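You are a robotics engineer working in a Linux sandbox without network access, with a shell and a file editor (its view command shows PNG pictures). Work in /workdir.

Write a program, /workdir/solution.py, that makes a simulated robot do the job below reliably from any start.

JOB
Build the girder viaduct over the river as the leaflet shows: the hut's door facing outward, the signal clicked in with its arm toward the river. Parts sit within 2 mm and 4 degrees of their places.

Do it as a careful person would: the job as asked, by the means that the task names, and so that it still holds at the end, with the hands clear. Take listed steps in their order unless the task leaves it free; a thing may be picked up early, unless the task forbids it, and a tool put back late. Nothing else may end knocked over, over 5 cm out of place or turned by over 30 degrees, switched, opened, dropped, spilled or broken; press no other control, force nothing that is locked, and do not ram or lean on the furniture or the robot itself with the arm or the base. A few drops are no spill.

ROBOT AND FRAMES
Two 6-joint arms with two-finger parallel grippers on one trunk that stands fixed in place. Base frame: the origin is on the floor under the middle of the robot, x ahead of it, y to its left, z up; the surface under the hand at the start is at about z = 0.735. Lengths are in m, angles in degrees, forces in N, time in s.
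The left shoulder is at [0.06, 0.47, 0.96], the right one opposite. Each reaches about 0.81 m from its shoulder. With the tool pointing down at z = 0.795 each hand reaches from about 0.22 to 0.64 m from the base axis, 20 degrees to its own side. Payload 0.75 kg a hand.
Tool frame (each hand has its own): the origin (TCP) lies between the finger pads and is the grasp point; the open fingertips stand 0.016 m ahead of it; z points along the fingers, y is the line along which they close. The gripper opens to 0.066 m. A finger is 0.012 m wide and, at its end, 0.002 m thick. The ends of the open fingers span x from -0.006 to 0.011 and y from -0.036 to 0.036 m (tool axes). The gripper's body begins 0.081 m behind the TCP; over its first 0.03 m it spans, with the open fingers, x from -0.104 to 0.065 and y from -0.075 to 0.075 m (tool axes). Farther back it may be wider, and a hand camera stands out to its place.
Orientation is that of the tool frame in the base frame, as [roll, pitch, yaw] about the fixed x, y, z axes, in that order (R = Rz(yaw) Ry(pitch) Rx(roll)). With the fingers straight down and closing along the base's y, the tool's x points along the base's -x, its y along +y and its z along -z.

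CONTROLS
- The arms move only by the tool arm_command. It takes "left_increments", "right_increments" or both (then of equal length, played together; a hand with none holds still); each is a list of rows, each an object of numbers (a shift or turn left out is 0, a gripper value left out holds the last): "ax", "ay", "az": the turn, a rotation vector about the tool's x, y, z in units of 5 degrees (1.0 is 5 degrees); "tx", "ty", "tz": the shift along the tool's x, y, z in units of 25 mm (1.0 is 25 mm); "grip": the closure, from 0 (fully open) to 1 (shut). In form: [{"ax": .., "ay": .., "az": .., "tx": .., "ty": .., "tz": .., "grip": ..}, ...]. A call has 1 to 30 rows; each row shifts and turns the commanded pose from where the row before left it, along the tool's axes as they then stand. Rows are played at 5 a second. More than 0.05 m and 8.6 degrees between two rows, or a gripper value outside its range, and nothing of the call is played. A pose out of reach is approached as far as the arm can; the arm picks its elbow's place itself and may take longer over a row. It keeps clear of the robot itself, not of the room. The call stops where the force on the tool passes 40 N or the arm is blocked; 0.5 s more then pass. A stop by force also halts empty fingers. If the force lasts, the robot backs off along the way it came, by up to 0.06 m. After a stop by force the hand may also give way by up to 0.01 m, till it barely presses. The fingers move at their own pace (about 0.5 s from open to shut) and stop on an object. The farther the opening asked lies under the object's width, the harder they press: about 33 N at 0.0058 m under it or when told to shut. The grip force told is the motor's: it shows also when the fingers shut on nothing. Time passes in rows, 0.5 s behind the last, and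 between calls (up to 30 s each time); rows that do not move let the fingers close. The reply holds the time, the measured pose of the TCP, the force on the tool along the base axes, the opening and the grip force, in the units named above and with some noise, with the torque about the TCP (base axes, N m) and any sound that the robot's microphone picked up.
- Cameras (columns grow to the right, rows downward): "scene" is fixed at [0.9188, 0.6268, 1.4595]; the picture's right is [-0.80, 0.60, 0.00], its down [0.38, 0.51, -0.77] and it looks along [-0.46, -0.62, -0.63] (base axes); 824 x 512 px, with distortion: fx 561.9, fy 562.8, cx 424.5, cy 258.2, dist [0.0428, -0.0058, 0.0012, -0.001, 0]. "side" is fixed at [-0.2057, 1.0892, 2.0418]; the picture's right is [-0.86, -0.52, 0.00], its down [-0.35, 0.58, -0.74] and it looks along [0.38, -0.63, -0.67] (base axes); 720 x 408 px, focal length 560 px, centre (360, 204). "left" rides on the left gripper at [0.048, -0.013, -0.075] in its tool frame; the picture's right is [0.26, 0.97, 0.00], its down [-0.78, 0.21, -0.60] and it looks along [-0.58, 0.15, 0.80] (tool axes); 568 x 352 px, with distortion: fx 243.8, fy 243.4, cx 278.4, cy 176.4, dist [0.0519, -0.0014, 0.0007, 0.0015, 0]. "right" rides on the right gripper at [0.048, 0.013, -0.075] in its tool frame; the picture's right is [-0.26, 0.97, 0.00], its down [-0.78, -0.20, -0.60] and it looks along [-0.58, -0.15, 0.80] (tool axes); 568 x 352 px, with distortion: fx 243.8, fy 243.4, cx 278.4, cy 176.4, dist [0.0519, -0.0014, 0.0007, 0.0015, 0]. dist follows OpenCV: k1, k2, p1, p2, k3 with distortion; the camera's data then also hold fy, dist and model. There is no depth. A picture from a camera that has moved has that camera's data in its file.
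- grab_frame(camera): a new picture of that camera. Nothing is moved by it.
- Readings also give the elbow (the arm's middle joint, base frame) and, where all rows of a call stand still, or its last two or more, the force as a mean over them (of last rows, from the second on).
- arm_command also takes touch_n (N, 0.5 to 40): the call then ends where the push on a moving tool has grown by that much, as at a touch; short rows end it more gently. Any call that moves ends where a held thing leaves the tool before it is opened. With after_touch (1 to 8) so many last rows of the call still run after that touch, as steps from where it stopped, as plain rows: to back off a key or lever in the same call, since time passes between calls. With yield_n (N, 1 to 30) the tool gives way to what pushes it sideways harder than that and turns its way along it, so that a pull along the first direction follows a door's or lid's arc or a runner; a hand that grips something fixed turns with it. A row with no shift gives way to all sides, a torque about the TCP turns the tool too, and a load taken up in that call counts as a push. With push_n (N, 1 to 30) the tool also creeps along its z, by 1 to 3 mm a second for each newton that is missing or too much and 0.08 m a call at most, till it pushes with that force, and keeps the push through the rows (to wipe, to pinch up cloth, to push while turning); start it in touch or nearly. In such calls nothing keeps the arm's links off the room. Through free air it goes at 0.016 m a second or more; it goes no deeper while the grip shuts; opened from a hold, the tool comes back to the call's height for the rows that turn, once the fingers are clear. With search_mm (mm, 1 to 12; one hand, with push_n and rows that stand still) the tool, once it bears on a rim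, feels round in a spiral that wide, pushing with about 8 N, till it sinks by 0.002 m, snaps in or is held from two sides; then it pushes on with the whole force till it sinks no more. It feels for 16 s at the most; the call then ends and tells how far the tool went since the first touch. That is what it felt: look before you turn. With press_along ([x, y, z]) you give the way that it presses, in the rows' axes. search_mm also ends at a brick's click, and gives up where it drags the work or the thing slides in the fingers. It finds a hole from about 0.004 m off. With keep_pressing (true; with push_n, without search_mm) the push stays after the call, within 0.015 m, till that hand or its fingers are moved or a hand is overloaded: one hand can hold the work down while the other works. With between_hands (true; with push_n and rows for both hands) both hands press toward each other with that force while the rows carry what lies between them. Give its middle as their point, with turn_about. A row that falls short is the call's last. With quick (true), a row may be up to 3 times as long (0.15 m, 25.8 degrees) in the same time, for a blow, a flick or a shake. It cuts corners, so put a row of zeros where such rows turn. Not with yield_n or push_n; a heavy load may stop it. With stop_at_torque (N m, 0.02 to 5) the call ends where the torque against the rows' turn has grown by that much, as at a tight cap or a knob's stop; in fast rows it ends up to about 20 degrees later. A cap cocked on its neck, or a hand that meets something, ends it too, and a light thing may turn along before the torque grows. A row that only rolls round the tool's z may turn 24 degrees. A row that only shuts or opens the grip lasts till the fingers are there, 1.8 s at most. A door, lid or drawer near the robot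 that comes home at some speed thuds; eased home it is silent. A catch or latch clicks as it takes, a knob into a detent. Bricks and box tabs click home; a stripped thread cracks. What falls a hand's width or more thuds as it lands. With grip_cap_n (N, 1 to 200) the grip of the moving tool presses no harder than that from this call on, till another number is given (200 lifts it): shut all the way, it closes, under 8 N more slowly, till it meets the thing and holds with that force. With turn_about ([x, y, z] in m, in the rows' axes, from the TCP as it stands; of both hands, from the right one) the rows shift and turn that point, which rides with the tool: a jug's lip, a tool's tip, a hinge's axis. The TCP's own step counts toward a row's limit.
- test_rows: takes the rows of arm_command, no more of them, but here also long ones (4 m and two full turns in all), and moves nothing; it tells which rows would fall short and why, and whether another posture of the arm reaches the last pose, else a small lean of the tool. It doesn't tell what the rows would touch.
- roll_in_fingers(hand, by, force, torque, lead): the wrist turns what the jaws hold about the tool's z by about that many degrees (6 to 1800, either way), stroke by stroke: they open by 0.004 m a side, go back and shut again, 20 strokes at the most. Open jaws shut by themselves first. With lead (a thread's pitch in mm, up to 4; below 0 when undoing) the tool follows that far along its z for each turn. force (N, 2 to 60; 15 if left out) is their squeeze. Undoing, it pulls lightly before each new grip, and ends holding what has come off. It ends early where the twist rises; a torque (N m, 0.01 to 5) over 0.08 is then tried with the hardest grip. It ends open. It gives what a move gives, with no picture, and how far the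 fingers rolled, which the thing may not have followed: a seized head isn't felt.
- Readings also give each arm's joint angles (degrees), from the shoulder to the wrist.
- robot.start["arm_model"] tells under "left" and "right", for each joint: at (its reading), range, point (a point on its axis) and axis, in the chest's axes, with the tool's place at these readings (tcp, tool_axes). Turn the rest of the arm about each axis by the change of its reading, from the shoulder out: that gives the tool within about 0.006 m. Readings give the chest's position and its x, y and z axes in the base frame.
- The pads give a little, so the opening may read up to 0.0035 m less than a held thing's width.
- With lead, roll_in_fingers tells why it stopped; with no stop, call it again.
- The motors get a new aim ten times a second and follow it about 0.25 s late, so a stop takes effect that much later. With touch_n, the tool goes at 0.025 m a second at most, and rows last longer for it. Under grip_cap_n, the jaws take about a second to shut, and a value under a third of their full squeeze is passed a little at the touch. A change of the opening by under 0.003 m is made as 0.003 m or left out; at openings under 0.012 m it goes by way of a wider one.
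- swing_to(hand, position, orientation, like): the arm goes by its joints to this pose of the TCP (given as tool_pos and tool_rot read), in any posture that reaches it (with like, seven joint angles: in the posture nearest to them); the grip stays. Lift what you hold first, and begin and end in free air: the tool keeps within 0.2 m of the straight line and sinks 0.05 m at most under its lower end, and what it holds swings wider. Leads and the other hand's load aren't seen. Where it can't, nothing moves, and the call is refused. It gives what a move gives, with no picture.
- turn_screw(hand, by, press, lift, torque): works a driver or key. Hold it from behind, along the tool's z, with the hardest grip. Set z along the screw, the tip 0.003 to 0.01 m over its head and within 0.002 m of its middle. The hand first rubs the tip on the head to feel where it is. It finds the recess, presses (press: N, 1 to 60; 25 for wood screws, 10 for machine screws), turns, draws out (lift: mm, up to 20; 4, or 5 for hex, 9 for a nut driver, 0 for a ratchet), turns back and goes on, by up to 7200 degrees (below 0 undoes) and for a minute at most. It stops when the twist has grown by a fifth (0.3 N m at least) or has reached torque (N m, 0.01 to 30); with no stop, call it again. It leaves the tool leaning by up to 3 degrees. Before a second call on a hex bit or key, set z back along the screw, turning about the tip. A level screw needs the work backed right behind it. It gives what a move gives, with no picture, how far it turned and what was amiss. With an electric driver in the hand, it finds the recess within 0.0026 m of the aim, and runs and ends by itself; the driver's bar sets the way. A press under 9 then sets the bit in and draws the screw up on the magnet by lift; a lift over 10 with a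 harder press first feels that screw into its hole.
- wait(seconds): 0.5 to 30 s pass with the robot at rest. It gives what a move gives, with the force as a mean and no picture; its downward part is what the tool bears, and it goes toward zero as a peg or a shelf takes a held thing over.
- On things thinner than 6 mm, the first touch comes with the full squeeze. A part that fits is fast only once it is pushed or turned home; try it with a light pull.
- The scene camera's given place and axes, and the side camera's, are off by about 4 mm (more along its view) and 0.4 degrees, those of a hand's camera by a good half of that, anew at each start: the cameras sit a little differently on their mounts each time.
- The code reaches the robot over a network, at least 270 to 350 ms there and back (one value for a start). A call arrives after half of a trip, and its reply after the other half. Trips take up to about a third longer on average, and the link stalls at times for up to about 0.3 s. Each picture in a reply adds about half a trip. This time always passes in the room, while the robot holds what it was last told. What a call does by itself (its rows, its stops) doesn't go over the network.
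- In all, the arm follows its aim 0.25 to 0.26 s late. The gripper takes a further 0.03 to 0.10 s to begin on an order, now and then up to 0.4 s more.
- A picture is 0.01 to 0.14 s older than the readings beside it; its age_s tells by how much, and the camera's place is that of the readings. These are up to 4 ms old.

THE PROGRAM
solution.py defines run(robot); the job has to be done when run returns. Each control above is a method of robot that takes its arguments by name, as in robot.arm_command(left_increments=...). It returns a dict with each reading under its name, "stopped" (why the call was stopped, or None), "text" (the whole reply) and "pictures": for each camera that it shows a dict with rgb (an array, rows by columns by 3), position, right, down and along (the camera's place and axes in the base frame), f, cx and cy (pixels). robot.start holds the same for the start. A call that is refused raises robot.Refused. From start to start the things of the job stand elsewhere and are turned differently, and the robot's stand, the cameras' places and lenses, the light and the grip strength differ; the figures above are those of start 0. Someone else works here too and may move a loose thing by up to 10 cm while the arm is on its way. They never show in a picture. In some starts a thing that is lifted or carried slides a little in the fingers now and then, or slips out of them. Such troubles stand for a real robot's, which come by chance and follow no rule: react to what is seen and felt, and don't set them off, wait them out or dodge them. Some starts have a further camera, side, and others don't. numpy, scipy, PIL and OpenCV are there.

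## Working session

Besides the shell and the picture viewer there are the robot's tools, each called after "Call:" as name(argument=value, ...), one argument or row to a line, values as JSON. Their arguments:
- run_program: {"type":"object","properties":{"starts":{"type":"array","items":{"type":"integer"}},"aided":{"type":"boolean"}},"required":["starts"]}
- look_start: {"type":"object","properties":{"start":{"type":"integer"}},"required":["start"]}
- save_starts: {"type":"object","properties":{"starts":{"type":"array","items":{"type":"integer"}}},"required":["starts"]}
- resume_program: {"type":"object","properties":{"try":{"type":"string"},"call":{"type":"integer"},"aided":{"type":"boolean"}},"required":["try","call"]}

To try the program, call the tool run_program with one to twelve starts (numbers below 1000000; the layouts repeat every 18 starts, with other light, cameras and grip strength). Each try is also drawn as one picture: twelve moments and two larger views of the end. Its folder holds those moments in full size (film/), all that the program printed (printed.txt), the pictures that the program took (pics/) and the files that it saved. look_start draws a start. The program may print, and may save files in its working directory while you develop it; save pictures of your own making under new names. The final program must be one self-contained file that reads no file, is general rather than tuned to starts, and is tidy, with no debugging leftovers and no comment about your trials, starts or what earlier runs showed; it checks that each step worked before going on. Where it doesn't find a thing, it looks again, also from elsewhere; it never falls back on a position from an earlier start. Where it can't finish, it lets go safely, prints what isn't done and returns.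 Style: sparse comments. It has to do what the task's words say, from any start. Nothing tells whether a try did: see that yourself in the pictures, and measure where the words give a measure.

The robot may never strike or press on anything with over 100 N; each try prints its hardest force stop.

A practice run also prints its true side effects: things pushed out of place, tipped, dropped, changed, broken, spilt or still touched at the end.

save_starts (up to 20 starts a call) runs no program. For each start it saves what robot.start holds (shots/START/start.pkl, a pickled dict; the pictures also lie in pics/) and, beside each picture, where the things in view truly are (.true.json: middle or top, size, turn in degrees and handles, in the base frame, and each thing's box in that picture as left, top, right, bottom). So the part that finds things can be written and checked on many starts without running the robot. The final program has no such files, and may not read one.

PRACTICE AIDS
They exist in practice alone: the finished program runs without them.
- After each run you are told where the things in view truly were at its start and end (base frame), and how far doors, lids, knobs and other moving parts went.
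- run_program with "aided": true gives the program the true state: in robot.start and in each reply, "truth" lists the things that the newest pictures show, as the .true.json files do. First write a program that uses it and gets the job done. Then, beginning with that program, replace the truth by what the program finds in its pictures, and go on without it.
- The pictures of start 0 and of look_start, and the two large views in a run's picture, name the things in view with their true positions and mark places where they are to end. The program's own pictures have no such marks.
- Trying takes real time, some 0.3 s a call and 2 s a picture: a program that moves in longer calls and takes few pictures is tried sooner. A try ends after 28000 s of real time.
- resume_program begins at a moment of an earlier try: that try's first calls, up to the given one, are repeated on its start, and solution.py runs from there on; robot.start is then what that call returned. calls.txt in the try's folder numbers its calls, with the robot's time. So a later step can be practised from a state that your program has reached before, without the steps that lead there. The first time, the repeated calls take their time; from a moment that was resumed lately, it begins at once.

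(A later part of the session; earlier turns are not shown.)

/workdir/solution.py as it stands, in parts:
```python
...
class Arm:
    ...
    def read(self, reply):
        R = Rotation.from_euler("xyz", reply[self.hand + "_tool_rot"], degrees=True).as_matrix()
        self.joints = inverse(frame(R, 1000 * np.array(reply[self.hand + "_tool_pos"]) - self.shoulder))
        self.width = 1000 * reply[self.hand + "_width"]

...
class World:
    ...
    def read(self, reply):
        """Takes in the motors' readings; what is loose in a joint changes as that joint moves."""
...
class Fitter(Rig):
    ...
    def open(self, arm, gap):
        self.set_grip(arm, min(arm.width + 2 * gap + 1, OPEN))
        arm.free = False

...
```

```bash
cd /workdir && sed -n 1300,1730p solution.py
```

```text
                if clear(way[1], way[2], most):
                    return [q for k, q in enumerate(way) if k == 0 or (q != way[k - 1]).any()]
        return None

    def back_off(self, arm, distance):
        T = arm.pose()
        way = distance * (UP if arm.held else unit(0.3 * UP - T[:3, 2]))
        postures = arm.solve(np.array([shifted(T, way * t) for t in eased(2 + int(distance / 5))]))
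        self.follow(arm, np.clip(bent(postures), np.minimum(LOWEST, arm.joints), np.maximum(HIGHEST, arm.joints)))

    def travel(self, arm, goal, terrain=None, grip=None):
        terrain = terrain or self.terrain()
        shape = probe(arm.hand, arm.width if grip is None else grip, arm.held and (arm.held.kind, arm.held.local))
        way = self.route(arm, goal, terrain, shape)
        if not way and self.blocked(arm, arm.joints[None], terrain, shape, 1)[0]:
            self.back_off(arm, 35)
            way = self.route(arm, goal, terrain, shape)
        if not way:
            raise Trouble("no free way for the %s arm" % arm.hand)
        self.follow(arm, joined(way), grip)

    def park(self, arm):
        if arm is self.spotter:
            self.spotter = None
        if np.abs(arm.joints - PARKED).max() > 8 * DEG:
            self.travel(arm, PARKED)

    def picture(self, camera):
        self.read(self.robot.wait(seconds=0.5))
        return View(self.robot.grab_frame(camera=camera)["pictures"][camera])

    def look(self, camera, focus=None):
        view = self.picture(camera)
        self.world.observe(view, camera, focus)
        if focus:
            focus.eyes = [view.pose[:3, 3]] + focus.eyes[:2]
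        view.camera, view.arms = camera, self.world.moving(camera)
        view.joints = self.arms[camera].joints if camera in HANDS else None
        return view

    def restate(self, view):
        """Brings an older picture's pose up to what is now known of its camera and arm."""
        camera, old = self.world.cameras[view.camera], view.pose
        view.pose = camera.arm.pose(view.joints) @ camera.local if camera.arm else camera.pose
        if camera.arm:
            view.arms = [(model, view.pose @ inv(old) @ T) for model, T in view.arms]

    def viewpoints(self, arm, focus, distance, elevations, terrain):
        """Free postures in which the hand's camera has the focus in the half of its picture that the fingers leave clear."""
        turn, dip, spin = np.array(list(itertools.product(range(0, 360, 20), elevations, range(0, 360, 30)))).T * DEG
        R = rot(2, turn) @ rot(1, np.pi / 2 + dip) @ rot(2, spin)
        q = arm.solve(frame(R @ rot(0, -15 * DEG), focus - distance * R[:, :, 2]) @ inv(arm.camera.local))
        q = q[(leeway(q) > 4 * DEG) & (np.abs(q[:, 3]) < 100 * DEG)]
        return q[~self.blocked(arm, q, terrain, probe(arm.hand, arm.width), 3)] if len(q) else q

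    def sightlines(self, arm, postures, points):
        """For each posture and point: pixels to the millimetre, zero if out of sight, and the direction of the look."""
        cameras = arm.pose(postures) @ arm.camera.local
        local = apply(inv(cameras), points)
        x, y = np.moveaxis(local[..., :2] / np.maximum(local[..., 2:], 1), -1, 0)
        shown = (np.abs(x) < 1) & (np.abs(y) < 0.62) & ((y < -0.08) | (np.abs(x) > 0.62))
        lines = points - cameras[:, None, :3, 3]
        return shown * 244 / np.linalg.norm(lines, axis=2), unit(lines)

    def vantages(self, arm, body, terrain):
        """Postures for a look at this part, each with the doubt that would be left after it."""
        world, view = self.world, self.lenses[arm.hand]
        focus = apply(body.pose, body.model.middle[None] * (1, 1, 0.6))[0]
        postures = np.concatenate([self.viewpoints(arm, focus, distance, (20, 35, 55), terrain) for distance in (150, 210, 280)])
        A = world.relative(body, world.river)
        known = np.linalg.inv(4 * A @ world.P @ A.T + spread(0.1, 0.1) * (1 if body.step is None else 100))
        earlier = unit(np.reshape(body.eyes, (-1, 3)) - focus)
        scenery, options = world.still_life() + world.moving(arm.hand), []
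        for q in postures[world.rng.permutation(len(postures))[:50]]:
            view.pose = arm.pose(q) @ arm.camera.local
            edges = Edges(Stage(view, scenery), body.model, body.pose)
            if edges.contrast.sum() > 2 * ENOUGH:
                J = edges.jacobian
                left = np.linalg.inv(known + J.T @ (J * edges.precision(0.7 * edges.contrast, 0.8)[:, None]))
                stale = np.exp((earlier @ unit(view.pose[:3, 3] - focus) - 1) / 0.1).sum()
                effort = 0.05 * np.abs(q - arm.joints).sum()
                options.append((np.diag(left) @ (1, 1, 1, 900, 900, 900) * (1 + stale + effort), arm, q))
        return options

    def go_and_see(self, arms, body):
        """Takes one of these hands to where it sees this part well; gives that arm, if any can."""
        terrain = self.terrain()
        options = [option for arm in arms for option in self.vantages(arm, body, terrain)]
        for _, arm, q in sorted(options, key=lambda option: option[0])[:4]:
            if self.route(arm, q, terrain, probe(arm.hand, arm.width)):
                self.travel(arm, q, terrain)
                return arm
        return None


# ---------------------------------------------------------------- finding the river scene

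def grid(xs, ys, z):
    return np.stack(np.broadcast_arrays(xs[:, None], ys[None, :], z), -1).astype(float)


def river_guesses(view):
    """Level poses at which a picture shows the river scene's pattern of grass and water."""
    cell = 6
    span = np.arange(-35, 36) * cell
    xs, ys = np.arange(-100, 1200, cell), np.arange(-800, 800, cell)
    pixel, depth = view.project(grid(xs, ys, MAT + 25))
    shown = view.shows(pixel) & (depth > 50)
    tone = tone_of(view.colours(pixel))[..., 1:]
    tone = np.float32(np.clip(tone - np.median(tone[shown], 0), -0.6, 0.6) * shown[..., None])
    plan = grid(span, span, 0.0)
    model = MODELS["river scene"]
    top = model.skin_normal[:, 2] > 0.5
    nearest = np.linalg.norm(plan[:, :, None, :2] - model.skin[top, :2], axis=-1).argmin(-1)
    margin = np.max(np.abs(plan[..., :2]) - model.high[:2], -1)
    pattern = TONES[np.where(margin < 0, model.skin_material[top][nearest], MATERIALS.index("mat"))][..., 1:]
    pattern = np.float32((pattern - pattern[margin < 24].mean(0)) * (margin < 24)[..., None])
    guesses = []
    for yaw in range(0, 360, 6):
        turned = cv2.warpAffine(pattern, cv2.getRotationMatrix2D((35, 35), yaw, 1), (71, 71))
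        _, score, _, (j, i) = cv2.minMaxLoc(cv2.matchTemplate(tone, turned, cv2.TM_CCORR))
        guesses.append((score, frame(rot(2, yaw * DEG), (xs[i + 35], ys[j + 35], MAT))))
    scores = np.array([score for score, _ in guesses])
    peaks = np.nonzero((scores >= np.roll(scores, 1)) & (scores >= np.roll(scores, -1)))[0]
    return [guesses[k][1] for k in peaks[np.argsort(-scores[peaks])][:3]]


def lock_on_river(world, views):
    """Puts the river scene and its board where one of these pictures shows them best."""
    doubt = spread((25, 25, 0.3), (0.05, 0.05, 3))
    trials = []
    for camera, view in views.items():
        for rank, guess in enumerate(river_guesses(view)):
            world.put(world.river, guess, doubt)
            trials.append(((world.track(view, camera, [world.river], np.inf) or 0) - 0.04 * rank, camera, guess))
    for _, camera, guess in sorted(trials, key=lambda t: -t[0])[:2]:
        world.put(world.river, guess, doubt)
        if (world.track(views[camera], camera, [world.river]) or 0) > 0.66:
            world.put(world.board, world.river.pose, spread((0.4, 0.4, 0.02), (0.01, 0.01, 0.15)), world.river)
            return True
    world.river.local = None
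    return False


# ---------------------------------------------------------------- finding the parts

def likeness(tone, wanted, darker, lighter, slack):
    d = tone - wanted
    shade = np.maximum(np.maximum(d[..., 0] - lighter, -darker - d[..., 0]), 0)
    return np.exp(-0.5 * ((shade / 0.08) ** 2 + (d[..., 1] ** 2 + 0.6 * d[..., 2] ** 2) / slack ** 2))


class Clues:
    """Where a picture differs from what is known to be there, at half its size."""

    def __init__(self, world, view):
        self.view = view
        stage = self.stage = Stage(view, world.still_life() + view.arms)
        pixels = grid(np.arange(0.5, view.size[1], 2), np.arange(0.5, view.size[0], 2), 0)[..., 1::-1]
        shape = pixels.shape[:2]
        depth, solid, side = stage.cast(pixels.reshape(-1, 2))
        material, expected = stage.material[solid].reshape(shape), stage.tones(solid, side).reshape(shape + (3,))
        tone = tone_of(cv2.resize(cv2.GaussianBlur(view.rgb, (0, 0), 0.7), shape[::-1], interpolation=cv2.INTER_AREA))
        rays = view.rays(pixels.reshape(-1, 2)) @ view.pose[:3, :3].T
        reach = (view.pose[2, 3] - TABLE) / np.maximum(-rays[:, 2], 1e-3)
        spot = apply(inv(world.board.pose), view.pose[:3, 3] + reach[:, None] * rays).reshape(shape + (3,))
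        shown = view.shows(pixels)
        mat = (material == MATERIALS.index("mat")) & shown
        beyond = (material < 0) & ((np.abs(spot[..., 0]) > 750) | (spot[..., 1] < -232) | (spot[..., 1] > 450))
        table = (material < 0) & shown & ~beyond
        self.usable = mat.sum() > 500
        if not self.usable:
            return
        near = table & (np.abs(spot[..., 0]) < 520) & (spot[..., 1] > -215) & (spot[..., 1] < 330)
        cast = np.median(tone[mat], 0) - TONES[MATERIALS.index("mat")]
        tone -= cast
        wooden = near & (tone[..., 1] > 0) & (tone[..., 2] < -0.05)
        expected[table] = np.median(tone[wooden], 0) if wooden.sum() > 50 else TONES[MATERIALS.index("table")]
        rough = np.sqrt(cv2.blur(cv2.Laplacian(tone[..., 0], cv2.CV_32F) ** 2, (3, 3)))
        smooth = np.exp(-(np.maximum(rough / np.median(rough[mat | wooden]) - 1.8, 0) / 1.5) ** 2)
        ground = (mat | table) * likeness(tone, expected, 0.6, 0.5, 0.04) * smooth + 1e-3
        light = cv2.GaussianBlur(ground * (tone - expected)[..., 0], (0, 0), 14) / cv2.GaussianBlur(ground, (0, 0), 14)
        tone[..., 0] -= np.clip(light, -0.6, 0.5)
        self.known = np.select([mat, table], [likeness(tone, expected, 0.22, 0.25, 0.028),
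                                              likeness(tone, expected, 0.2, 0.2, 0.05) * (0.3 + 0.7 * smooth)],
                               likeness(tone, expected, 0.4, 0.4, 0.1))
        self.known[table & (view.rgb[view.index(pixels)].min(-1) > 200)] = 1
        blind = np.isin(material, [MATERIALS.index(name) for name in ("card", "finger")]) | beyond | ~shown
        self.blind = cv2.dilate(np.uint8(blind), np.ones((3, 3), np.uint8)) > 0
        self.depth = cv2.erode(np.float32(depth.reshape(shape)), np.ones((3, 3), np.uint8))
        self.tone, self.maps = tone, {}

    def evidence(self, kind):
        """From -1 to 1: whether each pixel shows a part of this kind rather than what is known."""
        if kind not in self.maps:
            like = np.sqrt(np.max([likeness(self.tone, TONES[m], 0.95, 0.3, 0.045 + 0.2 * np.linalg.norm(TONES[m, 1:]))
                                   for m in np.unique(MODELS[kind].skin_material)], 0))
            self.maps[kind] = np.float16((1 - self.known) * (1.2 * like - 0.2) + self.known * (0.5 * like - 0.9))
        return self.maps[kind]

    def locate(self, points):
        """The place of each point in the maps, and the weight of the look at it: zero where it is hidden."""
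        pixel, depth = self.view.project(points)
        rows, cols = self.view.index(pixel)
        at = np.int32(rows // 2 * self.depth.shape[1] + cols // 2)
        clear = (depth > 20) & (depth < self.depth.take(at) + 8) & ~self.blind.take(at)
        return at, clear * np.minimum(self.view.f / np.maximum(depth, 1), 1) ** 2


class Volume:
    """What several pictures tell about the space over a part of the table."""

    voxel = 3.0

    def __init__(self, clues, low, high):
        self.low = np.array(low, float)
        self.axes = [np.arange(a, b, self.voxel) for a, b in zip(low, high)]
        self.shape = np.array([len(axis) for axis in self.axes])
        self.filled, self.seen = np.zeros((2, self.shape.prod()), np.float32)
        self.looks = []
        for k in np.array_split(np.arange(len(self.seen), dtype=np.int32), 1 + len(self.seen) // 40000):
            points = np.stack([axis[i] for axis, i in zip(self.axes, np.unravel_index(k, self.shape))], -1)
            at, weight = map(np.array, zip(*(c.locate(points) for c in clues)))
            known = np.array([c.known.take(a) for c, a in zip(clues, at)])
            self.filled[k], self.seen[k] = (1 - 0.85 * known * (weight > 0)).prod(0), weight.sum(0)
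            odd = (weight * known).sum(0) < 0.8 * self.seen[k]
            for c, a, w in zip(clues, at, weight):
                use = odd & (w > 0)
                self.looks.append((c, k[use], a[use], np.float16(w[use])))

    def evidence(self, kind):
        total = -0.7 * self.seen
        for c, k, at, weight in self.looks:
            total[k] += weight * (np.float32(c.evidence(kind).take(at)) + 0.7)
        return total / (self.seen + 0.05)

    def index(self, points):
        k = np.clip((points - self.low) / self.voxel + 0.5, 0, self.shape - 1).astype(np.int32)
        return (k[..., 0] * self.shape[1] + k[..., 1]) * self.shape[2] + k[..., 2]

    def hunches(self, kind, spots, count):
        """For each way of lying, the poses over these spots at which such a part best fills what is unexplained."""
        model, evidence, crowd = MODELS[kind], self.evidence(kind), self.filled * (self.seen > 0)
        halo = model.skin + 7 * model.skin_normal
        halo = halo[depth_in(model.solids, halo) < -5]
        found = []
        for n, (rest, tipping) in enumerate(RESTS[kind]):
            inner, outer = apply(rest, model.skin[:70] - 1.5 * model.skin_normal[:70]), apply(rest, halo)
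            outer = outer[outer[:, 2] > 2][:50]
            core = np.sort(inner[:, 2])[5:50:8, None] * UP
            first = evidence[self.index(spots[:, None] + core)].mean(1)
            likely = spots[np.argsort(-first)[:min(1200, (first > -0.15).sum())]]
            if not len(likely) or tipping < 6 * DEG and n != 1:
                continue
            step = min(15, 500 / model.radius)
            turns = rot(2, np.arange(0, 360 / (len(TWINS[kind]) if abs(rest[2, 2]) > 0.9 else 1), step) * DEG)
            score = np.array([evidence[self.index(likely[:, None] + inner @ R.T)].mean(1)
                              - 0.6 * crowd[self.index(likely[:, None] + outer @ R.T)].mean(1) for R in turns])
            best = score.max(0)
            for _ in range(count + 2):
                k = best.argmax()
                if best[k] < -0.3:
                    break
                yaws = [score[:, k].argmax()]
                for other in np.argsort(-score[:, k]):
                    if score[other, k] > best[k] - 0.12 and all(abs(other - y) % (len(turns) - 1) * step > 40 for y in yaws):
                        yaws.append(other)
                found += [(score[y, k] - 0.03 * (n > 0), frame(turns[y], likely[k]) @ rest) for y in yaws[:4]]
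                best[np.linalg.norm(likely - likely[k], axis=1) < 22] = -9
        return sorted(found, key=lambda f: -f[0])


def settled(kind, T, terrain):
    """This pose, lowered and tilted till the part lies on what is under it."""
    points, centre = apply(T, PART_STUDS[kind]), apply(T, FILLING[kind]).mean(0)
    points = points[points[:, 2] < points[:, 2].min() + 12]
    arm = points - centre
    lifts = np.c_[np.ones(len(arm)), arm[:, 1], -arm[:, 0]]
    gaps = points[:, 2] - terrain.bare[terrain.cells(points)]
    best = linprog((1, 0, 0), -lifts, gaps, bounds=[(-60, 60)] + 2 * [(-0.4, 0.4)])
    if best.x is None:
        return T
    return nudged(T, carry(T[:3, 3] - centre) @ np.r_[0, 0, best.x, 0])


class Fit:
    """A part laid on the edges in the pictures that show it best, and how well they bear it out."""

    def __init__(self, kind, T, clues, terrain, rng):
        self.kind, self.pose, self.merit, self.support, self.colour = kind, T, -1e9, 0, 0
        model = MODELS[kind]
        skin = model.skin[:150] - model.skin_normal[:150]
        sights = sorted(clues, key=lambda c: -c.locate(apply(T, skin[:30]))[1].sum())[:4]
        points = apply(T, PART_STUDS[kind])
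        ground = terrain.bare[terrain.cells(points)]
        cov = spread((3, 3, 0.5), (0.7, 0.7, 6))
        if np.ptp(ground) < 1 or abs(np.quantile(ground, 0.4) - MAT) < 0.5 and ground.max() < MAT + 7:
            T = shifted(T, (np.quantile(ground, 0.4) - points[:, 2].min()) * UP)
        else:
            T, cov = settled(kind, T, terrain), spread((3, 3, 2.5), (4, 4, 6))

        def edges():
            return [e for e in (Edges(Stage(c.view, [(model, T)], c.stage), model, T) for c in sights) if len(e)]

        groups = edges()
        if sum(map(len, groups)) < 20:
            return
        total = sweep(groups, T[:3, 3], cov, rng, 160)[0][0]
        T = nudged(T, total)
        for reach, widths in ((4, (1.8, 1.3)), (2.5, (1, 0.8))):
            groups, d = [e.measure(reach) for e in edges()], np.zeros(6)
            for width in widths:
                fits = [(e.jacobian, *e.information(e.jacobian @ d, width)) for e in groups]
                H = np.linalg.inv(cov) + sum(J.T @ (J * weight[:, None]) for J, weight, _ in fits)
                d = np.linalg.solve(H, sum(J.T @ (weight * target) for J, weight, target in fits) - np.linalg.solve(cov, total))
            T, total = nudged(T, d), total + d
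        mass = sum(e.contrast.sum() for e in groups)
        looks = [(c.evidence(kind).take(at), weight) for c in clues for at, weight in [c.locate(apply(T, skin))]]
        self.pose = T
        self.support = sum(e.match(e.jacobian @ d, 0.8)[0] @ e.contrast for e in groups) / (mass + 3)
        self.colour = sum(value @ weight for value, weight in looks) / (sum(weight.sum() for _, weight in looks) + 1)
        self.merit = (self.support - 0.45 + 0.25 * (self.colour - 0.3)) * np.sqrt(mass)

    def lookalikes(self):
        """Other poses that a picture could confuse with this one."""
        if "deck" in self.kind or "girder" in self.kind:
            return [self.pose @ frame(None, (s * 8, 0, 0)) for s in SIDES]
        centre = apply(self.pose, FILLING[self.kind]).mean(0)
        turns = range(45, 360, 45) if self.kind == "signal" else (90, 180, 270)
        poses = [frame(R, centre - R @ centre) @ self.pose for R in rot(2, np.array(turns) * DEG)]
        if self.pose[2, 2] < 0.7:
            poses += [self.pose @ frame(rot(2, turn * DEG)) for turn in (90, 180, 270)]
        return poses

    def overlaps(self, other):
        pairs = ((self, other), (other, self))
        return np.linalg.norm((self.pose - other.pose)[:3, 3]) < 130 and any(
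            (MODELS[a.kind].inside(apply(inv(a.pose) @ b.pose, FILLING[b.kind][:200])) >= 0).mean() > 0.15 for a, b in pairs)


def allot(fits, lost, found):
    """The best fits that do not overlap, one for each lost part at most."""
    chosen = {}
    for fit in sorted(fits, key=lambda f: -f.merit):
        body = next((b for b in lost if b.kind == fit.kind and b not in chosen), None)
        if body and fit.merit > 0 and not any(fit.overlaps(other) for other in found + list(chosen.values())):
            chosen[body] = fit
    return chosen


def find_parts(world, views, terrain, low, high, sure):
    """Looks for the missing parts between these corners; puts those that it is sure of and gives the others' best fits."""
    clues = [c for c in (Clues(world, view) for view in views) if c.usable]
    lost = [b for b in world.parts if b.local is None]
    found = [b for b in world.parts if b.local is not None]
    volume = Volume(clues, (*low, TABLE + 1.5), (*high, MAT + 100))
    spots = grid(np.arange(low[0], high[0], 4), np.arange(low[1], high[1], 4), 0).reshape(-1, 3)
    spots = spots[apply(inv(world.board.pose), spots)[:, 1] > -228]
    spots[:, 2] = cv2.erode(terrain.bare, np.ones((5, 5), np.uint8))[terrain.cells(spots)]
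    fits = []
    for kind in dict.fromkeys(b.kind for b in lost):
        count = sum(b.kind == kind for b in lost)
        hunches = [T for _, T in volume.hunches(kind, spots, count)][:4 * count + (4 if len(lost) > 5 else 14)]
        if kind == "signal":
            hunches.append(world.board.pose @ frame(None, HOLDER))
        fits += [Fit(kind, T, clues, terrain, world.rng) for T in hunches]
    doubtful = list(allot(fits, lost, found).values())
    for kind, fit in list(itertools.product(KIT, doubtful)):
        if kind != fit.kind and kind.split()[-1] == fit.kind.split()[-1]:
            rivals = [f for f in fits if f.kind == kind and f.overlaps(fit)]
            doubtful += sorted(rivals, key=lambda f: -f.merit)[:1]
    for fit in doubtful:
        fits += [Fit(fit.kind, T, clues, terrain, world.rng) for T in fit.lookalikes()]
    chosen = allot(fits, lost, found)
    for body, fit in chosen.items():
        if fit.support > sure and fit.colour > 0:
            world.put(body, fit.pose, spread(0.8, 1.2), world.river)
    return [fit for body, fit in chosen.items() if body.local is None]


def strange_things(world, views):
    """A height map that takes any wide patch of the table which was not seen bare to be taken up by something."""
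    points = grid(*(CORNER[k] + 4 * CELL * (np.arange(CELLS[k] // 4) + 0.5) for k in (0, 1)), TABLE + 1)
    bare, seen = np.zeros((2,) + points.shape[:2])
    for clue in (Clues(world, view) for view in views):
        if clue.usable:
            at, weight = clue.locate(points)
            bare += weight * clue.known.take(at)
            seen += weight
    local = apply(inv(world.board.pose), points)
    beside = (np.abs(local[..., 0]) > 385) & (local[..., 1] > -232)
    odd = np.uint8(beside & (bare < 0.3 * seen + 0.01))
    for body in world.parts:
        if body.local is not None:
            odd[tuple(cell // 4 for cell in Terrain.cells(apply(body.pose, FILLING[body.kind])))] = 0
    odd = cv2.morphologyEx(odd, cv2.MORPH_OPEN, cv2.getStructuringElement(cv2.MORPH_ELLIPSE, (7, 7)))
    odd = cv2.morphologyEx(odd, cv2.MORPH_CLOSE, cv2.getStructuringElement(cv2.MORPH_ELLIPSE, (7, 7)))
    return np.kron(odd, np.ones((4, 4), np.float32)) * (TABLE + 75)


# ---------------------------------------------------------------- planning

RUN_UP = 36.0
GAPS = (7.0, 4.0)  # between an open finger and the part
PASS = 9.0  # the cost of a change of hands
WALLS = {"short girder": 26, "short deck": 12}  # height of the abutment's wall, past which these have to sink
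GRASPS = {}


def backed(T, distance):
    return shifted(T, -distance * T[..., :3, 2])


def leaned(T, pivots, angle):
    """These tool poses, tipped sideways about these points."""
    R = expm(unit(np.cross(UP, T[:, :3, 1])) * angle)
    return frame(R, pivots - (R @ pivots[..., None])[..., 0]) @ T


def gripper_solids(hand, width):
    return np.concatenate([FINGERS[s].solids + (0, s * width / 2, 0) for s in SIDES] + [PALMS[hand].solids])


def overlap(kind, G, opening):
    """How deep a gripper in these poses on a part reaches into it."""
    bulk = MODELS[kind].solids[np.ptp(MODELS[kind].solids, axis=1).min(1) > 1.4]
    tips = np.concatenate([FINGER_STUDS[s][0][::2] + (0, s * opening / 2, 0) for s in SIDES])
    marks = PART_STUDS[kind][::1 + len(PART_STUDS[kind]) // 130]
    gripper = gripper_solids("left", opening)
    return np.maximum(depth_in(bulk, apply(G, tips)).max(1), depth_in(gripper, apply(inv(G), marks)).max(1))
```

```bash
cd /workdir && sed -n 1730,2240p solution.py | cut -c1-200 | head -c 29500
```

```text
def straddles(kind, G, opening):
    """Whether the open fingers pass clear of a part all the way into this pose on it."""
    ways = (np.array([backed(G, back) for back in backs]) for backs in ((0, 12), (22, 32, 42, 52)))
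    return all(overlap(kind, way, opening).max() < -room for way, room in zip(ways, (2, 3.5)))


def alike(grips, G):
    """Which of these grasps differ little from this one."""
    return np.abs((grips - G)[:, :3] * (1, 1, 1, 0.03)).max((1, 2), initial=0) < 0.25


def grasps(kind):
    """Poses of the tool on a part that hold it and can be backed out of, with their widths and costs."""
    if kind not in GRASPS:
        centre, found = FILLING[kind].mean(0), []
        for axis, width, points in HOLDS[kind]:
            angle, k = np.array(list(itertools.product(range(0, 360, 10), range(len(points))))).T
            R = np.roll(np.eye(3), axis - 1, 0) @ rot(1, angle * DEG)
            R, pinch = np.r_[R, R @ rot(2, np.pi)], np.array(points, float)[np.tile(k, 2)]
            G = frame(R, pinch - R @ PINCH)
            for back, opening, depth in ((0, width, 1.3), (12, width + 8, -1), (24, width + 8, -1)):
                free = overlap(kind, backed(G, back), opening) < depth
                G, pinch = G[free], pinch[free]
            lever = np.linalg.norm((pinch - centre) * (1, 1, 0.3), axis=1)
            found.append((G, np.full(len(G), width), (lever / 22) ** 2 + (width > 50)))
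        GRASPS[kind] = [np.concatenate(column) for column in zip(*found)]
    return GRASPS[kind]


def strain(arm, T):
    """The cost of taking these tool poses, by how near the joints come to their limits."""
    q = arm.solve(T)
    room = leeway(q) / DEG
    cost = 3 * np.maximum(1 - room / 18, 0) ** 2 + 2 * np.maximum(5 - room, 0) + (q[..., 3] / 1.5) ** 2
    return np.where(room > 0, cost, np.inf)


def access(arm, T, widths, terrain, lift, care):
    """The cost of reaching into these tool poses and of lifting from them, and the gap that the open fingers can have."""
    cost = np.max([strain(arm, U) for U in (T, backed(T, RUN_UP), shifted(T, lift * UP))], 0)
    cost += care * np.maximum(50 - arm.solve(T)[:, 2] / DEG, 0) ** 2  # a stretched arm moves by jerks
    gap = np.full(len(T), GAPS[0])
    for width in np.unique(widths):
        k = np.nonzero(np.isfinite(cost) & (widths == width))[0]
        shut = terrain.room(T[k], *probe(arm.hand, width)) > 0
        cost[k[~shut]], k = np.inf, k[shut]

        def free(k, spare, extra):
            points, levels = probe(arm.hand, width + 2 * spare)
            ok = np.ones(len(k), bool)
            for back, more in ((0, 0), (0.4 * RUN_UP, 0), (RUN_UP, 1)):
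                ok[ok] = terrain.room(backed(T[k[ok]], back), points, levels + np.where(levels, extra, 0) + more) > 0
            return ok

        tight = k[~free(k, GAPS[0], 0)]
        gap[tight] = GAPS[1]
        cost[tight] += np.where(free(tight, GAPS[1], 0), 4, np.inf)
        k = np.setdiff1d(k, tight)
        for extra, price in ((1, 2), (2, 0.7)):
            ok = free(k, GAPS[0], extra)
            cost[k[~ok]] += price
            k = k[ok]
    return cost, gap


class Reach:
    """For each grasp the best way in which an arm can bring it to a part at this pose, leaning sideways if it has to."""

    def __init__(self, arm, kind, pose, poses, widths, terrain, picking):
        straight = pose @ poses
        manner = (RUN_UP, 0.003) if picking else (max(RUN_UP, WALLS.get(kind, 0) + 23), 0.04)
        self.cost, self.gaps = access(arm, straight, widths, terrain, *manner)
        pivots = apply(straight, PINCH[None])[:, 0] if picking else np.tile(pose[:3, 3], (len(poses), 1))
        self.tools = straight.copy()
        leans = (6, 12, 19, 26) if picking else (4, 8, 12, 16) if "girder" in kind else (3, 6)
        for lean in np.outer(leans, SIDES).ravel():
            price = abs(lean) * (0.4 if picking or "girder" in kind else 1)
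            k = np.nonzero(self.cost > price + 2)[0]
            if not len(k):
                break
            T = leaned(straight[k], pivots[k], lean * DEG)
            cost, gaps = access(arm, T, widths[k], terrain, *manner)
            for i in np.nonzero(cost + price < self.cost[k])[0]:
                if not picking or straddles(kind, inv(pose) @ T[i], min(widths[k[i]] + 2 * gaps[i], OPEN)):
                    self.cost[k[i]], self.gaps[k[i]], self.tools[k[i]] = cost[i] + price, gaps[i], T[i]


class Plan:
    """The cheapest way to take a part from where it is to one of some goals, passing it from hand to hand as often as needed."""

    def __init__(self, rig, body, goals, terrain, passes=3):
        self.rig, self.body, self.terrain, self.air = rig, body, terrain, None
        self.poses, self.widths, self.costs = grasps(body.kind)
        if body.arm:
            self.poses, self.widths = np.r_[self.poses, [inv(body.local)]], np.r_[self.widths, body.arm.gripped]
            self.costs = np.r_[self.costs, 0]
        self.picks, layer = {}, {}
        for arm in rig.arms.values():
            if body.arm:
                cost = np.r_[np.full(len(self.costs) - 1, np.inf), 0 if arm is body.arm else np.inf]
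            else:
                self.picks[arm] = Reach(arm, body.kind, body.pose, self.poses, self.widths, terrain, True)
                cost = self.picks[arm].cost + 0.3 * self.costs + self.grudge(arm, "take")
            layer[arm] = cost, [[(arm, k, None)] for k in range(len(cost))]
        self.cost, self.legs = np.inf, []
        for count in range(passes + 1):
            for arm, (so_far, legs) in layer.items():
                k = np.nonzero(so_far < self.cost)[0]
                for goal in goals if len(k) else ():
                    end = Reach(arm, body.kind, goal, self.poses[k], self.widths[k], terrain, False)
                    total = so_far[k] + end.cost + (self.costs + 40 * (self.widths < 6) + self.grudge(arm, "set"))[k]
                    i = total.argmin()
                    if total[i] < self.cost:
                        self.cost, self.legs, self.gap = total[i], legs[k[i]], end.gaps[i]
                        self.goal, self.end = goal, end.tools[i] @ inv(self.poses[k[i]])
            if self.cost < PASS * (count + 1) + 3 or count == passes:
                break
            layer = {rig.other(arm): self.passed(arm, *state) for arm, state in layer.items()}

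    def grudge(self, arm, deed):
        """A cost for grasps like those with which this deed has failed before."""
        failed = [G for a, d, G in self.body.failures if a is arm and d == deed]
        return (15 if deed == "set" else 7) * sum((alike(self.poses, G) for G in failed), 0 * self.costs)

    def meetings(self):
        """Poses of the part between the two shoulders, over the mat, at which it could change hands."""
        front = self.rig.world.board.pose[0, 3] - 150
        places = [(x, y, MAT + z) for x, y, z in ((front, 0, 100), (front, -90, 120), (front, 90, 120), (front - 20, 0, 170))]
        R = Rotation.random(1200, random_state=1).as_matrix()
        air = frame(R, np.tile(places, (300, 1)) - R @ self.body.model.middle)
        return air[self.terrain.room(air, PART_STUDS[self.body.kind], np.array(4)) > 0]

    def aloft(self, arm, k):
        """For each meeting and each of these grasps, the cost of holding the part there."""
        cost = np.zeros((len(self.air), len(k)), np.float32)
        bulk = PALMS[arm.hand].solids.reshape(-1, 3)
        for n in np.array_split(np.arange(len(self.air)), 1 + len(k) // 40):
            T = self.air[n, None] @ self.poses[k]
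            own = np.maximum(strain(arm, T), strain(arm, backed(T, RUN_UP))) + 0.01 * (self.air[n, None, 2, 3] - MAT)
            ok = np.isfinite(own)
            own[ok] += np.where(self.terrain.room(backed(T[ok], 15), bulk, np.array(4)) > 0, 0, np.inf)
            cost[n] = own
        return cost

    def passed(self, giver, so_far, legs):
        """The cost of each grasp of the other hand after one more pass, and the legs that lead to it."""
        taker = self.rig.other(giver)
        best, ways = np.full(len(so_far), np.inf), [None] * len(so_far)
        sources = []
        for k in np.argsort(so_far)[:min(600, np.isfinite(so_far).sum())]:
            if len(sources) < 70 and not alike(self.poses[sources], self.poses[k]).any():
                sources.append(k)
        if not sources:
            return best, ways
        takes = np.arange(len(grasps(self.body.kind)[0]))
        if self.air is None:
            self.air = self.meetings()
            self.holding = {arm: self.aloft(arm, np.arange(len(self.poses))) for arm in (giver, taker)}
        fee = PASS + 0.3 * self.costs[takes] + self.grudge(taker, "pass")[takes]
        for k in sources:
            both = self.holding[taker][:, takes] + self.holding[giver][:, k, None]
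            total = so_far[k] + fee + both.min(0, initial=np.inf)
            n = np.nonzero((total < best[takes]) & (self.poses[takes, :3, 2] @ self.poses[k, :3, 2] < 0.4))[0]
            apart = self.apart(giver, k, n)
            total[n] += np.where(apart > 5, 0.3 * np.maximum(14 - apart, 0), np.inf)
            for i in n[total[n] < best[n]]:
                best[i], ways[i] = total[i], legs[k] + [(taker, i, self.air[both[:, i].argmin()])]
        return best, ways

    def apart(self, giver, k, takes):
        """The least distance between the grippers when a part goes from one of these grasps to the others."""
        least = np.full(len(takes), 99.0)
        for width in np.unique(self.widths[takes]):
            for giving, taking in ((0, 2 * GAPS[0]), (2 * GAPS[0], 0)):
                n = np.nonzero((self.widths[takes] == width) & (least > 5))[0]
                taker = probe(self.rig.other(giver).hand, width + taking)[0][::4]
                points = apply(inv(self.poses[k]) @ self.poses[takes[n]], taker)
                solids = gripper_solids(giver.hand, self.widths[k] + giving)
                near = ((points > solids.min((0, 1)) - 15) & (points < solids.max((0, 1)) + 15)).all(2)
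                distance = np.full(near.shape, 99.0)
                distance[near] = -depth_in(solids, points[near])
                least[n] = np.minimum(least[n], distance.min(1))
        return least


# ---------------------------------------------------------------- handling a part

SPARE = np.array([0.3, 1.3, 0.8, 0.5, 0.5, 0.6]) * DEG  # more than the play of each joint
AROUND = rot(2, np.arange(12) * 30 * DEG)[:, :, 0]
PECKS = 14
SWERVE = 0.2  # the hand swings outward by this much over the last millimetres down


def sole(kind):
    points = PART_STUDS[kind]
    return points[points[:, 2] < 0.1]


class Fitter(Rig):
    """Takes, passes and sets parts."""

    def glide(self, arm, goal, step):
        start = arm.pose()
        d = offset(start, goal)
        count = int(np.linalg.norm(d * (1, 1, 1, 150, 150, 150)) / step) + 2
        self.follow(arm, arm.solve(np.array([nudged(start, d * t) for t in eased(count)])))

    def line_up(self, arm, goal, back, sides):
        """Stops behind the goal and a little aside, so that no joint has to turn back on the way in; gives that side."""
        q = arm.solve(goal)
        starts = arm.solve(np.array([shifted(goal, back + side) for side in sides]))
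        runs, straight = q - starts, q - arm.solve(shifted(goal, back))
        merit = np.where(np.abs(straight) > 0.4 * DEG, runs * np.sign(straight), np.abs(runs))
        k = np.argmax((merit[:, [0, 1, 2, 4]] / (0.15, 0.4, max(0.6, 0.35 / np.sin((q[2] - KINK) / 2)), 0.6)).min(1))
        start, top = starts[k], starts[k] - np.sign(runs[k]) * np.maximum(SPARE, np.abs(runs[k]) * 10 / np.linalg.norm(back))
        rise = max(0, (arm.pose(start) - arm.pose())[:3, 3] @ unit(back))
        clear = arm.solve(shifted(arm.pose(), rise * unit(back)))
        legs = [np.linspace(a, b, 3 + int(np.abs(b - a).max() / (2.5 * DEG)))[1:]
                for a, b in ((arm.joints, clear), (clear, top))]
        aims = self.aims_for(arm, np.concatenate(legs[int(rise == 0):] + [np.linspace(top, start, 7)]))
        a, b = forward(aims[-2:])  # the controller saves up small turns: leave it half way between its limits
        centred = inverse(nudged(b, np.r_[0, 0, 0, 0.27 * DEG * unit(offset(a, b)[3:])]))
        self.command(arm, np.insert(aims, -1, centred, 0))
        return sides[k]

    def inch(self, arm, target, point, way=UP):
        """Shifts a point that rides with the tool to the target, above all across the way, turning no main joint back."""
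        miss = target - apply(arm.pose(arm.arrival), point[None])[0]
        A = forward(arm.aim)
        turns = (inverse(shifted(np.array([A] * 3), np.eye(3) / 10)) - arm.aim)[:, :3].T
        moves, weights = np.linalg.pinv(turns) * np.sign(arm.drag[:3]), np.eye(3) - 0.65 * np.outer(way, way)
        move = moves @ nnls(weights @ moves, weights @ miss)[0]
        shares = np.linspace(0, 1, 2 + int(np.linalg.norm(move) / 3.5))[1:]
        self.command(arm, np.array([inverse(shifted(A, move * t)) for t in shares]))

    def set_grip(self, arm, width):
        self.command(arm, np.array([arm.aim]), width)

    def check(self, arm, body, mm, deg):
        """Looks at a part that may have moved about this much, also from a spotting hand; tells whether it was seen well."""
        self.world.loosen(body, mm, deg)
        best = 0
        for hand in [arm.hand] + ([self.spotter.hand] if self.spotter else []):
            self.look(hand, body)
            best = max(best, body.support or 0)
        return best >= SURE

    def post(self, arm):
        """Has the other hand watch what this one holds."""
        if not self.spotter:
            self.spotter = self.go_and_see([self.other(arm)], arm.held)
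        return self.spotter

    def watch(self, arm, mm, deg):
        """Makes sure how the held part lies in the fingers."""
        body = arm.held
        if not (self.check(arm, body, mm, deg) or self.post(arm) and self.check(arm, body, 2, 5)):
            body.unwanted = True
            raise Trouble("it is not clear how the %s lies in the hand" % body.kind)

    def idle(self):
        return [arm for arm in self.arms.values() if not arm.held]

    def examine(self, body):
        """Looks at a loose part from close by; counts it as missing unless it shows well."""
        seen = 0
        for _ in range(3):
            arm = self.go_and_see(self.idle(), body) if seen < 2 else None
            if arm:
                seen += self.check(arm, body, *((0.3, 0.5) if seen else (1.5, 2)))
        body.misses = 0
        if not seen:
            self.world.lose(body)

    def verify(self, body, arm=None):
        """Looks whether a built part sits in its place, first from where this arm is; if not, it counts as loose."""
        votes, needed = 0, 1 + body.suspect
        for _ in range(3 + needed):
            arm = arm or self.go_and_see(self.idle(), body)
            body.misses = 0
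            if arm:
                self.look(arm.hand, body)
                votes += -1 if self.world.amiss(body) else (body.support or 0) >= SURE
            arm = None
            if not -2 < votes < needed:
                break
        body.misses, body.suspect = 0, False
        if votes < 0:
            body.step = None
            self.examine(body)

    def open(self, arm, gap):
        self.set_grip(arm, min(arm.width + 2 * gap + 1, OPEN))
        arm.free = False

    def withdraw(self, arm, distance=RUN_UP):
        self.glide(arm, backed(arm.pose(), distance), 5)

    def run_up(self, arm, body, grasp, opening):
        """How far behind a grasp the open fingers have to stop to be well clear of things."""
        backs = RUN_UP + 13 * np.arange(4)
        poses = np.array([backed(grasp, back) for back in backs])
        q, terrain, shape = arm.solve(body.pose @ poses), self.terrain(), probe(arm.hand, opening)
        possible = (leeway(q) > 2 * DEG) & ~self.blocked(arm, q, terrain, shape, 1)
        clear = 1 + 2 * (overlap(body.kind, poses, opening) < -9) + ~self.blocked(arm, q, terrain, shape, 2)
        return backs[np.argmax(possible * clear)]

    def take(self, arm, body, grasp, width, gap):
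        """Shuts the fingers on a part, from this pose of the tool on it."""
        planned, opening = body.pose @ grasp, min(width + 2 * gap, OPEN)
        run = self.run_up(arm, body, grasp, opening)
        self.travel(arm, arm.solve(backed(planned, run)), grip=opening)
        if not self.check(arm, body, 1, 1.5):
            if not body.arm:
                self.world.lose(body)
            raise Trouble("the %s is not where it was" % body.kind)
        goal = body.pose @ grasp
        if np.linalg.norm(offset(planned, goal) * (1, 1, 1, 60, 60, 60)) > 14:
            raise Trouble("the %s has moved" % body.kind)
        try:
            way, near = goal[:3, 2], run - 14
            side = self.line_up(arm, goal, -near * way, 2.2 * AROUND @ goal[:3, :3].T)
            backs = [*np.linspace(near, 5, 1 + int(near / 10)), 0]
            for reached, back in zip(backs, backs[1:]):
                lag = (goal - arm.pose())[:3, 3] @ way - reached
                if lag > 8:
                    raise Trouble("the fingers have met something on their way to the " + body.kind)
                self.inch(arm, goal[:3, 3] - back * way + back / near * side, np.zeros(3), way)
            try:
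                self.set_grip(arm, 0)
            except Trouble:
                self.set_grip(arm, 0)
            if not -3.5 < arm.width - width < 1.5 + 0.1 * width or arm.width < 1.5:
                raise Trouble("the fingers did not shut on the " + body.kind)
        except Trouble:
            self.set_grip(arm, opening)
            self.withdraw(arm, run)
            if body.local is not None:
                self.world.loosen(body, 3, 5)
            raise

    def pick(self, plan):
        (arm, k, _), body = plan.legs[0], plan.body
        grasp = inv(body.pose) @ plan.picks[arm].tools[k]
        self.park(self.other(arm))
        body.failures.append((arm, "take", plan.poses[k]))
        self.take(arm, body, grasp, plan.widths[k], plan.picks[arm].gaps[k])
        body.failures.pop()
        self.world.attach(body, arm, plan.poses[k])
        self.glide(arm, shifted(arm.pose(), 28 * UP), 5)
        self.watch(arm, 0.3, 1)

    def hand_over(self, plan):
        (taker, k, air), body = plan.legs[1], plan.body
        giver = body.arm
        self.park(taker)
        body.failures.append((taker, "pass", plan.poses[k]))
        self.travel(giver, giver.solve(air @ inv(body.local)))
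        self.check(giver, body, 1, 3)
        self.take(taker, body, plan.poses[k], plan.widths[k], GAPS[0])
        body.failures.pop()
        self.world.attach(body, taker, plan.poses[k])
        self.open(giver, GAPS[0])
        self.withdraw(giver)
        self.park(giver)
        self.watch(taker, 0.5, 2)

    def bearers(self, step):
        return [b for b in self.world.parts if b.step in BEARERS.get(step, ())]

    def burden(self, body):
        return [b for b in self.world.parts if body in self.bearers(b.step)]

    def distrust(self, step):
        for body in self.bearers(step):
            body.suspect = True

    def bedding(self, step):
        """How far the parts on which this one will rest stand off their own places."""
        kind, place = LEAFLET[step]
        feet, shifts = apply(self.world.river.pose @ place, sole(kind)) - UP, [np.zeros(3)]
        for body in self.bearers(step):
            if body.misses > 2 and all(b.suspect for b in self.burden(body)):
                raise Trouble("the %s under the %s may have been disturbed" % (body.kind, kind))
            seat = self.world.misfit(body, body.step)[1]
            under = feet[depth_in(body.model.solids, apply(inv(seat), feet)) > -2]
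            shifts.append((apply(body.pose @ inv(seat), under) - under).mean(0) * (1, 1, 0))
        return np.mean(shifts[1:] or shifts, 0)

    def peck(self, arm, body, place, trim, fresh):
        """Lowers the held part once onto its place, given in the river's frame; tells whether it has gone in."""
        river, feet = self.world.river, sole(body.kind)
        wall = WALLS.get(body.kind, POCKET_DEPTH)
        sides = 2.6 * AROUND
        if body.kind in WALLS:
            sides = np.array([(-0.073 * (wall + 7) * np.sign(place[0, 3]), v, 0) for v in range(-5, 6)])

        def miss():
            return offset(river.pose @ place, body.pose)

        def lower(height, aside=0):
            self.inch(arm, (river.pose @ place)[:3, 3] + height * UP + trim + aside, body.local[:3, 3])

        for _ in range(3):
            goal = shifted(river.pose @ place, POCKET_DEPTH * UP + trim) @ inv(body.local)
            room = leeway(arm.solve(np.array([goal, shifted(goal, (wall + 14) * UP)]))).min()
            if np.linalg.norm(offset(goal, arm.pose())[3:]) > 12 * DEG or room < -DEG:
                raise Trouble("the %s has turned in the fingers" % body.kind)
            side = self.line_up(arm, goal, (wall + 7) * UP, sides @ river.pose[:3, :3].T)
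            if not fresh:
                self.watch(arm, 0.5, 2.5)
                fresh = True
            ends = np.cross(miss()[3:], feet @ body.pose[:3, :3].T)
            if np.abs(ends[:, :2]).max() < 0.3 and np.abs(miss()[3:5]).max() < 0.9 * DEG:
                break
        for height in sorted({wall + 8.5, wall + 5.5, wall + 2.5, min(wall + 2.5, 20.5), 11.5, 8.5, POCKET_DEPTH}, reverse=True):
            arm.free = height > POCKET_DEPTH
            lower(height, side * (height - POCKET_DEPTH) / (wall + 7))
            if POCKET_DEPTH < height < wall < height + 6:
                self.watch(arm, 0.3, 2)
            if miss()[2] > height + 4 or np.abs(miss()[3:]).max() > 2 * DEG:
                arm.free = False
                return False
        for height in (2.5, 1, 0):
            lower(height)
            if self.snapped and body.kind == "signal":
                return True
            if miss()[2] > 5:
                break
            self.watch(arm, 0.7, 2.5)
            proud = (apply(inv(river.pose) @ body.pose, feet) - apply(place, feet))[:, 2].max()
            if proud < 3.2:
                return body.kind != "signal" or self.click(arm)
            if proud > 5:
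                break
        return False

    def click(self, arm):
        """Presses straight down, harder and harder, until the click is heard."""
        rest = arm.joints
        lean = arm.jacobian()[2] / -STIFFNESS
        for force in range(8, 35, 4):
            if not self.snapped:
                self.command(arm, np.linspace(arm.aim, rest + force * lean, 4)[1:])
                if np.linalg.norm((arm.pose() - arm.pose(rest))[:2, 3]) > 5:
                    break
        self.command(arm, np.linspace(arm.aim, rest, 5)[1:])
        self.world.jolt()
        return self.snapped

    def seat(self, plan, step):
        world, body, arm = self.world, plan.body, plan.body.arm
        place = inv(world.river.pose) @ plan.end
        wall = WALLS.get(body.kind, POCKET_DEPTH)
        body.failures.append((arm, "set", inv(body.local)))
        self.park(self.other(arm))
        self.travel(arm, arm.solve(shifted(plan.end, (wall + 20) * UP) @ inv(body.local)))
        arm.dip = 25
        self.snapped &= body.kind != "signal"
        trim = SWERVE * unit((arm.base.local[:3, 3] - body.pose[:3, 3]) * (1, 1, 0))
        try:
            self.watch(arm, 0.5, 1.5)
            for n in range(PECKS):
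                if n == 2:
                    self.glide(arm, shifted(arm.pose(), (wall + 13) * UP), 5)
                    arm.dip = wall + 20
                    self.post(arm)
                vary = 0.25 * np.sqrt(max(n - 4, 0)) * rot(2, 2.4 * n)[:, 0]
                aim = shifted(place, (self.bedding(step) + vary) @ world.river.pose[:3, :3])
                if self.peck(arm, body, aim, trim, n == 0):
                    break
                miss = offset(world.river.pose @ aim, body.pose)[:3]
                trim = trim - np.clip(miss, -1.2, 1.2) * (1, 1, 0) * (miss[2] < POCKET_DEPTH + 1) / (n + 4)
            else:
                raise Trouble("the %s does not go in" % body.kind)
        except Trouble:
            self.distrust(step)
            self.back_off(arm, wall + 20)
            raise
        finally:
            arm.dip = 0
        body.failures.pop()
        self.let_go(arm, plan.gap, world.misfit(body, step)[1], step)
        self.verify(body, arm)
        if body.step is None and (body.local is None or world.misfit(body, step)[0] > 1):
            self.distrust(step)
            raise Trouble("the %s does not sit right" % body.kind)

    def lay_down(self, plan):
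        body, arm = plan.body, plan.body.arm
        self.park(self.other(arm))
        self.travel(arm, arm.solve(shifted(plan.end, 25 * UP) @ inv(body.local)))
        spare = 1.5 if self.check(arm, body, 1, 3) else 6
        self.glide(arm, shifted(plan.end, 10 * UP) @ inv(body.local), 4)
        self.inch(arm, plan.end[:3, 3] + spare * UP, body.local[:3, 3])
        self.let_go(arm, plan.gap, plan.goal)
        if not self.check(arm, body, 1, 1.5):
            self.examine(body)

    def let_go(self, arm, gap, rest, step=None):
        """Leaves the held part, which should come to rest in this pose; it is in doubt until it has been seen there."""
        body, arm.held = arm.held, None
        body.unwanted, body.suspect, body.step, body.misses = False, False, step, 2
        self.world.put(body, rest, spread(0.3, 0.5), self.world.river)
        self.open(arm, gap)
        self.park(self.other(arm))
        self.withdraw(arm)
```

```bash
cd /workdir && cp solution.py /tmp/final_037.py && grep -n -E "LOG|DUMP|SHOW|open\(|imwrite|pickle|#dev|truth" solution.py | grep -v "self.open(\|def open(" ; python -c "import ast;ast.parse(open('solution.py').read())" && md5sum solution.py
```

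```text
c179a9488f68c2c09c14833ece1b140a  solution.py
```

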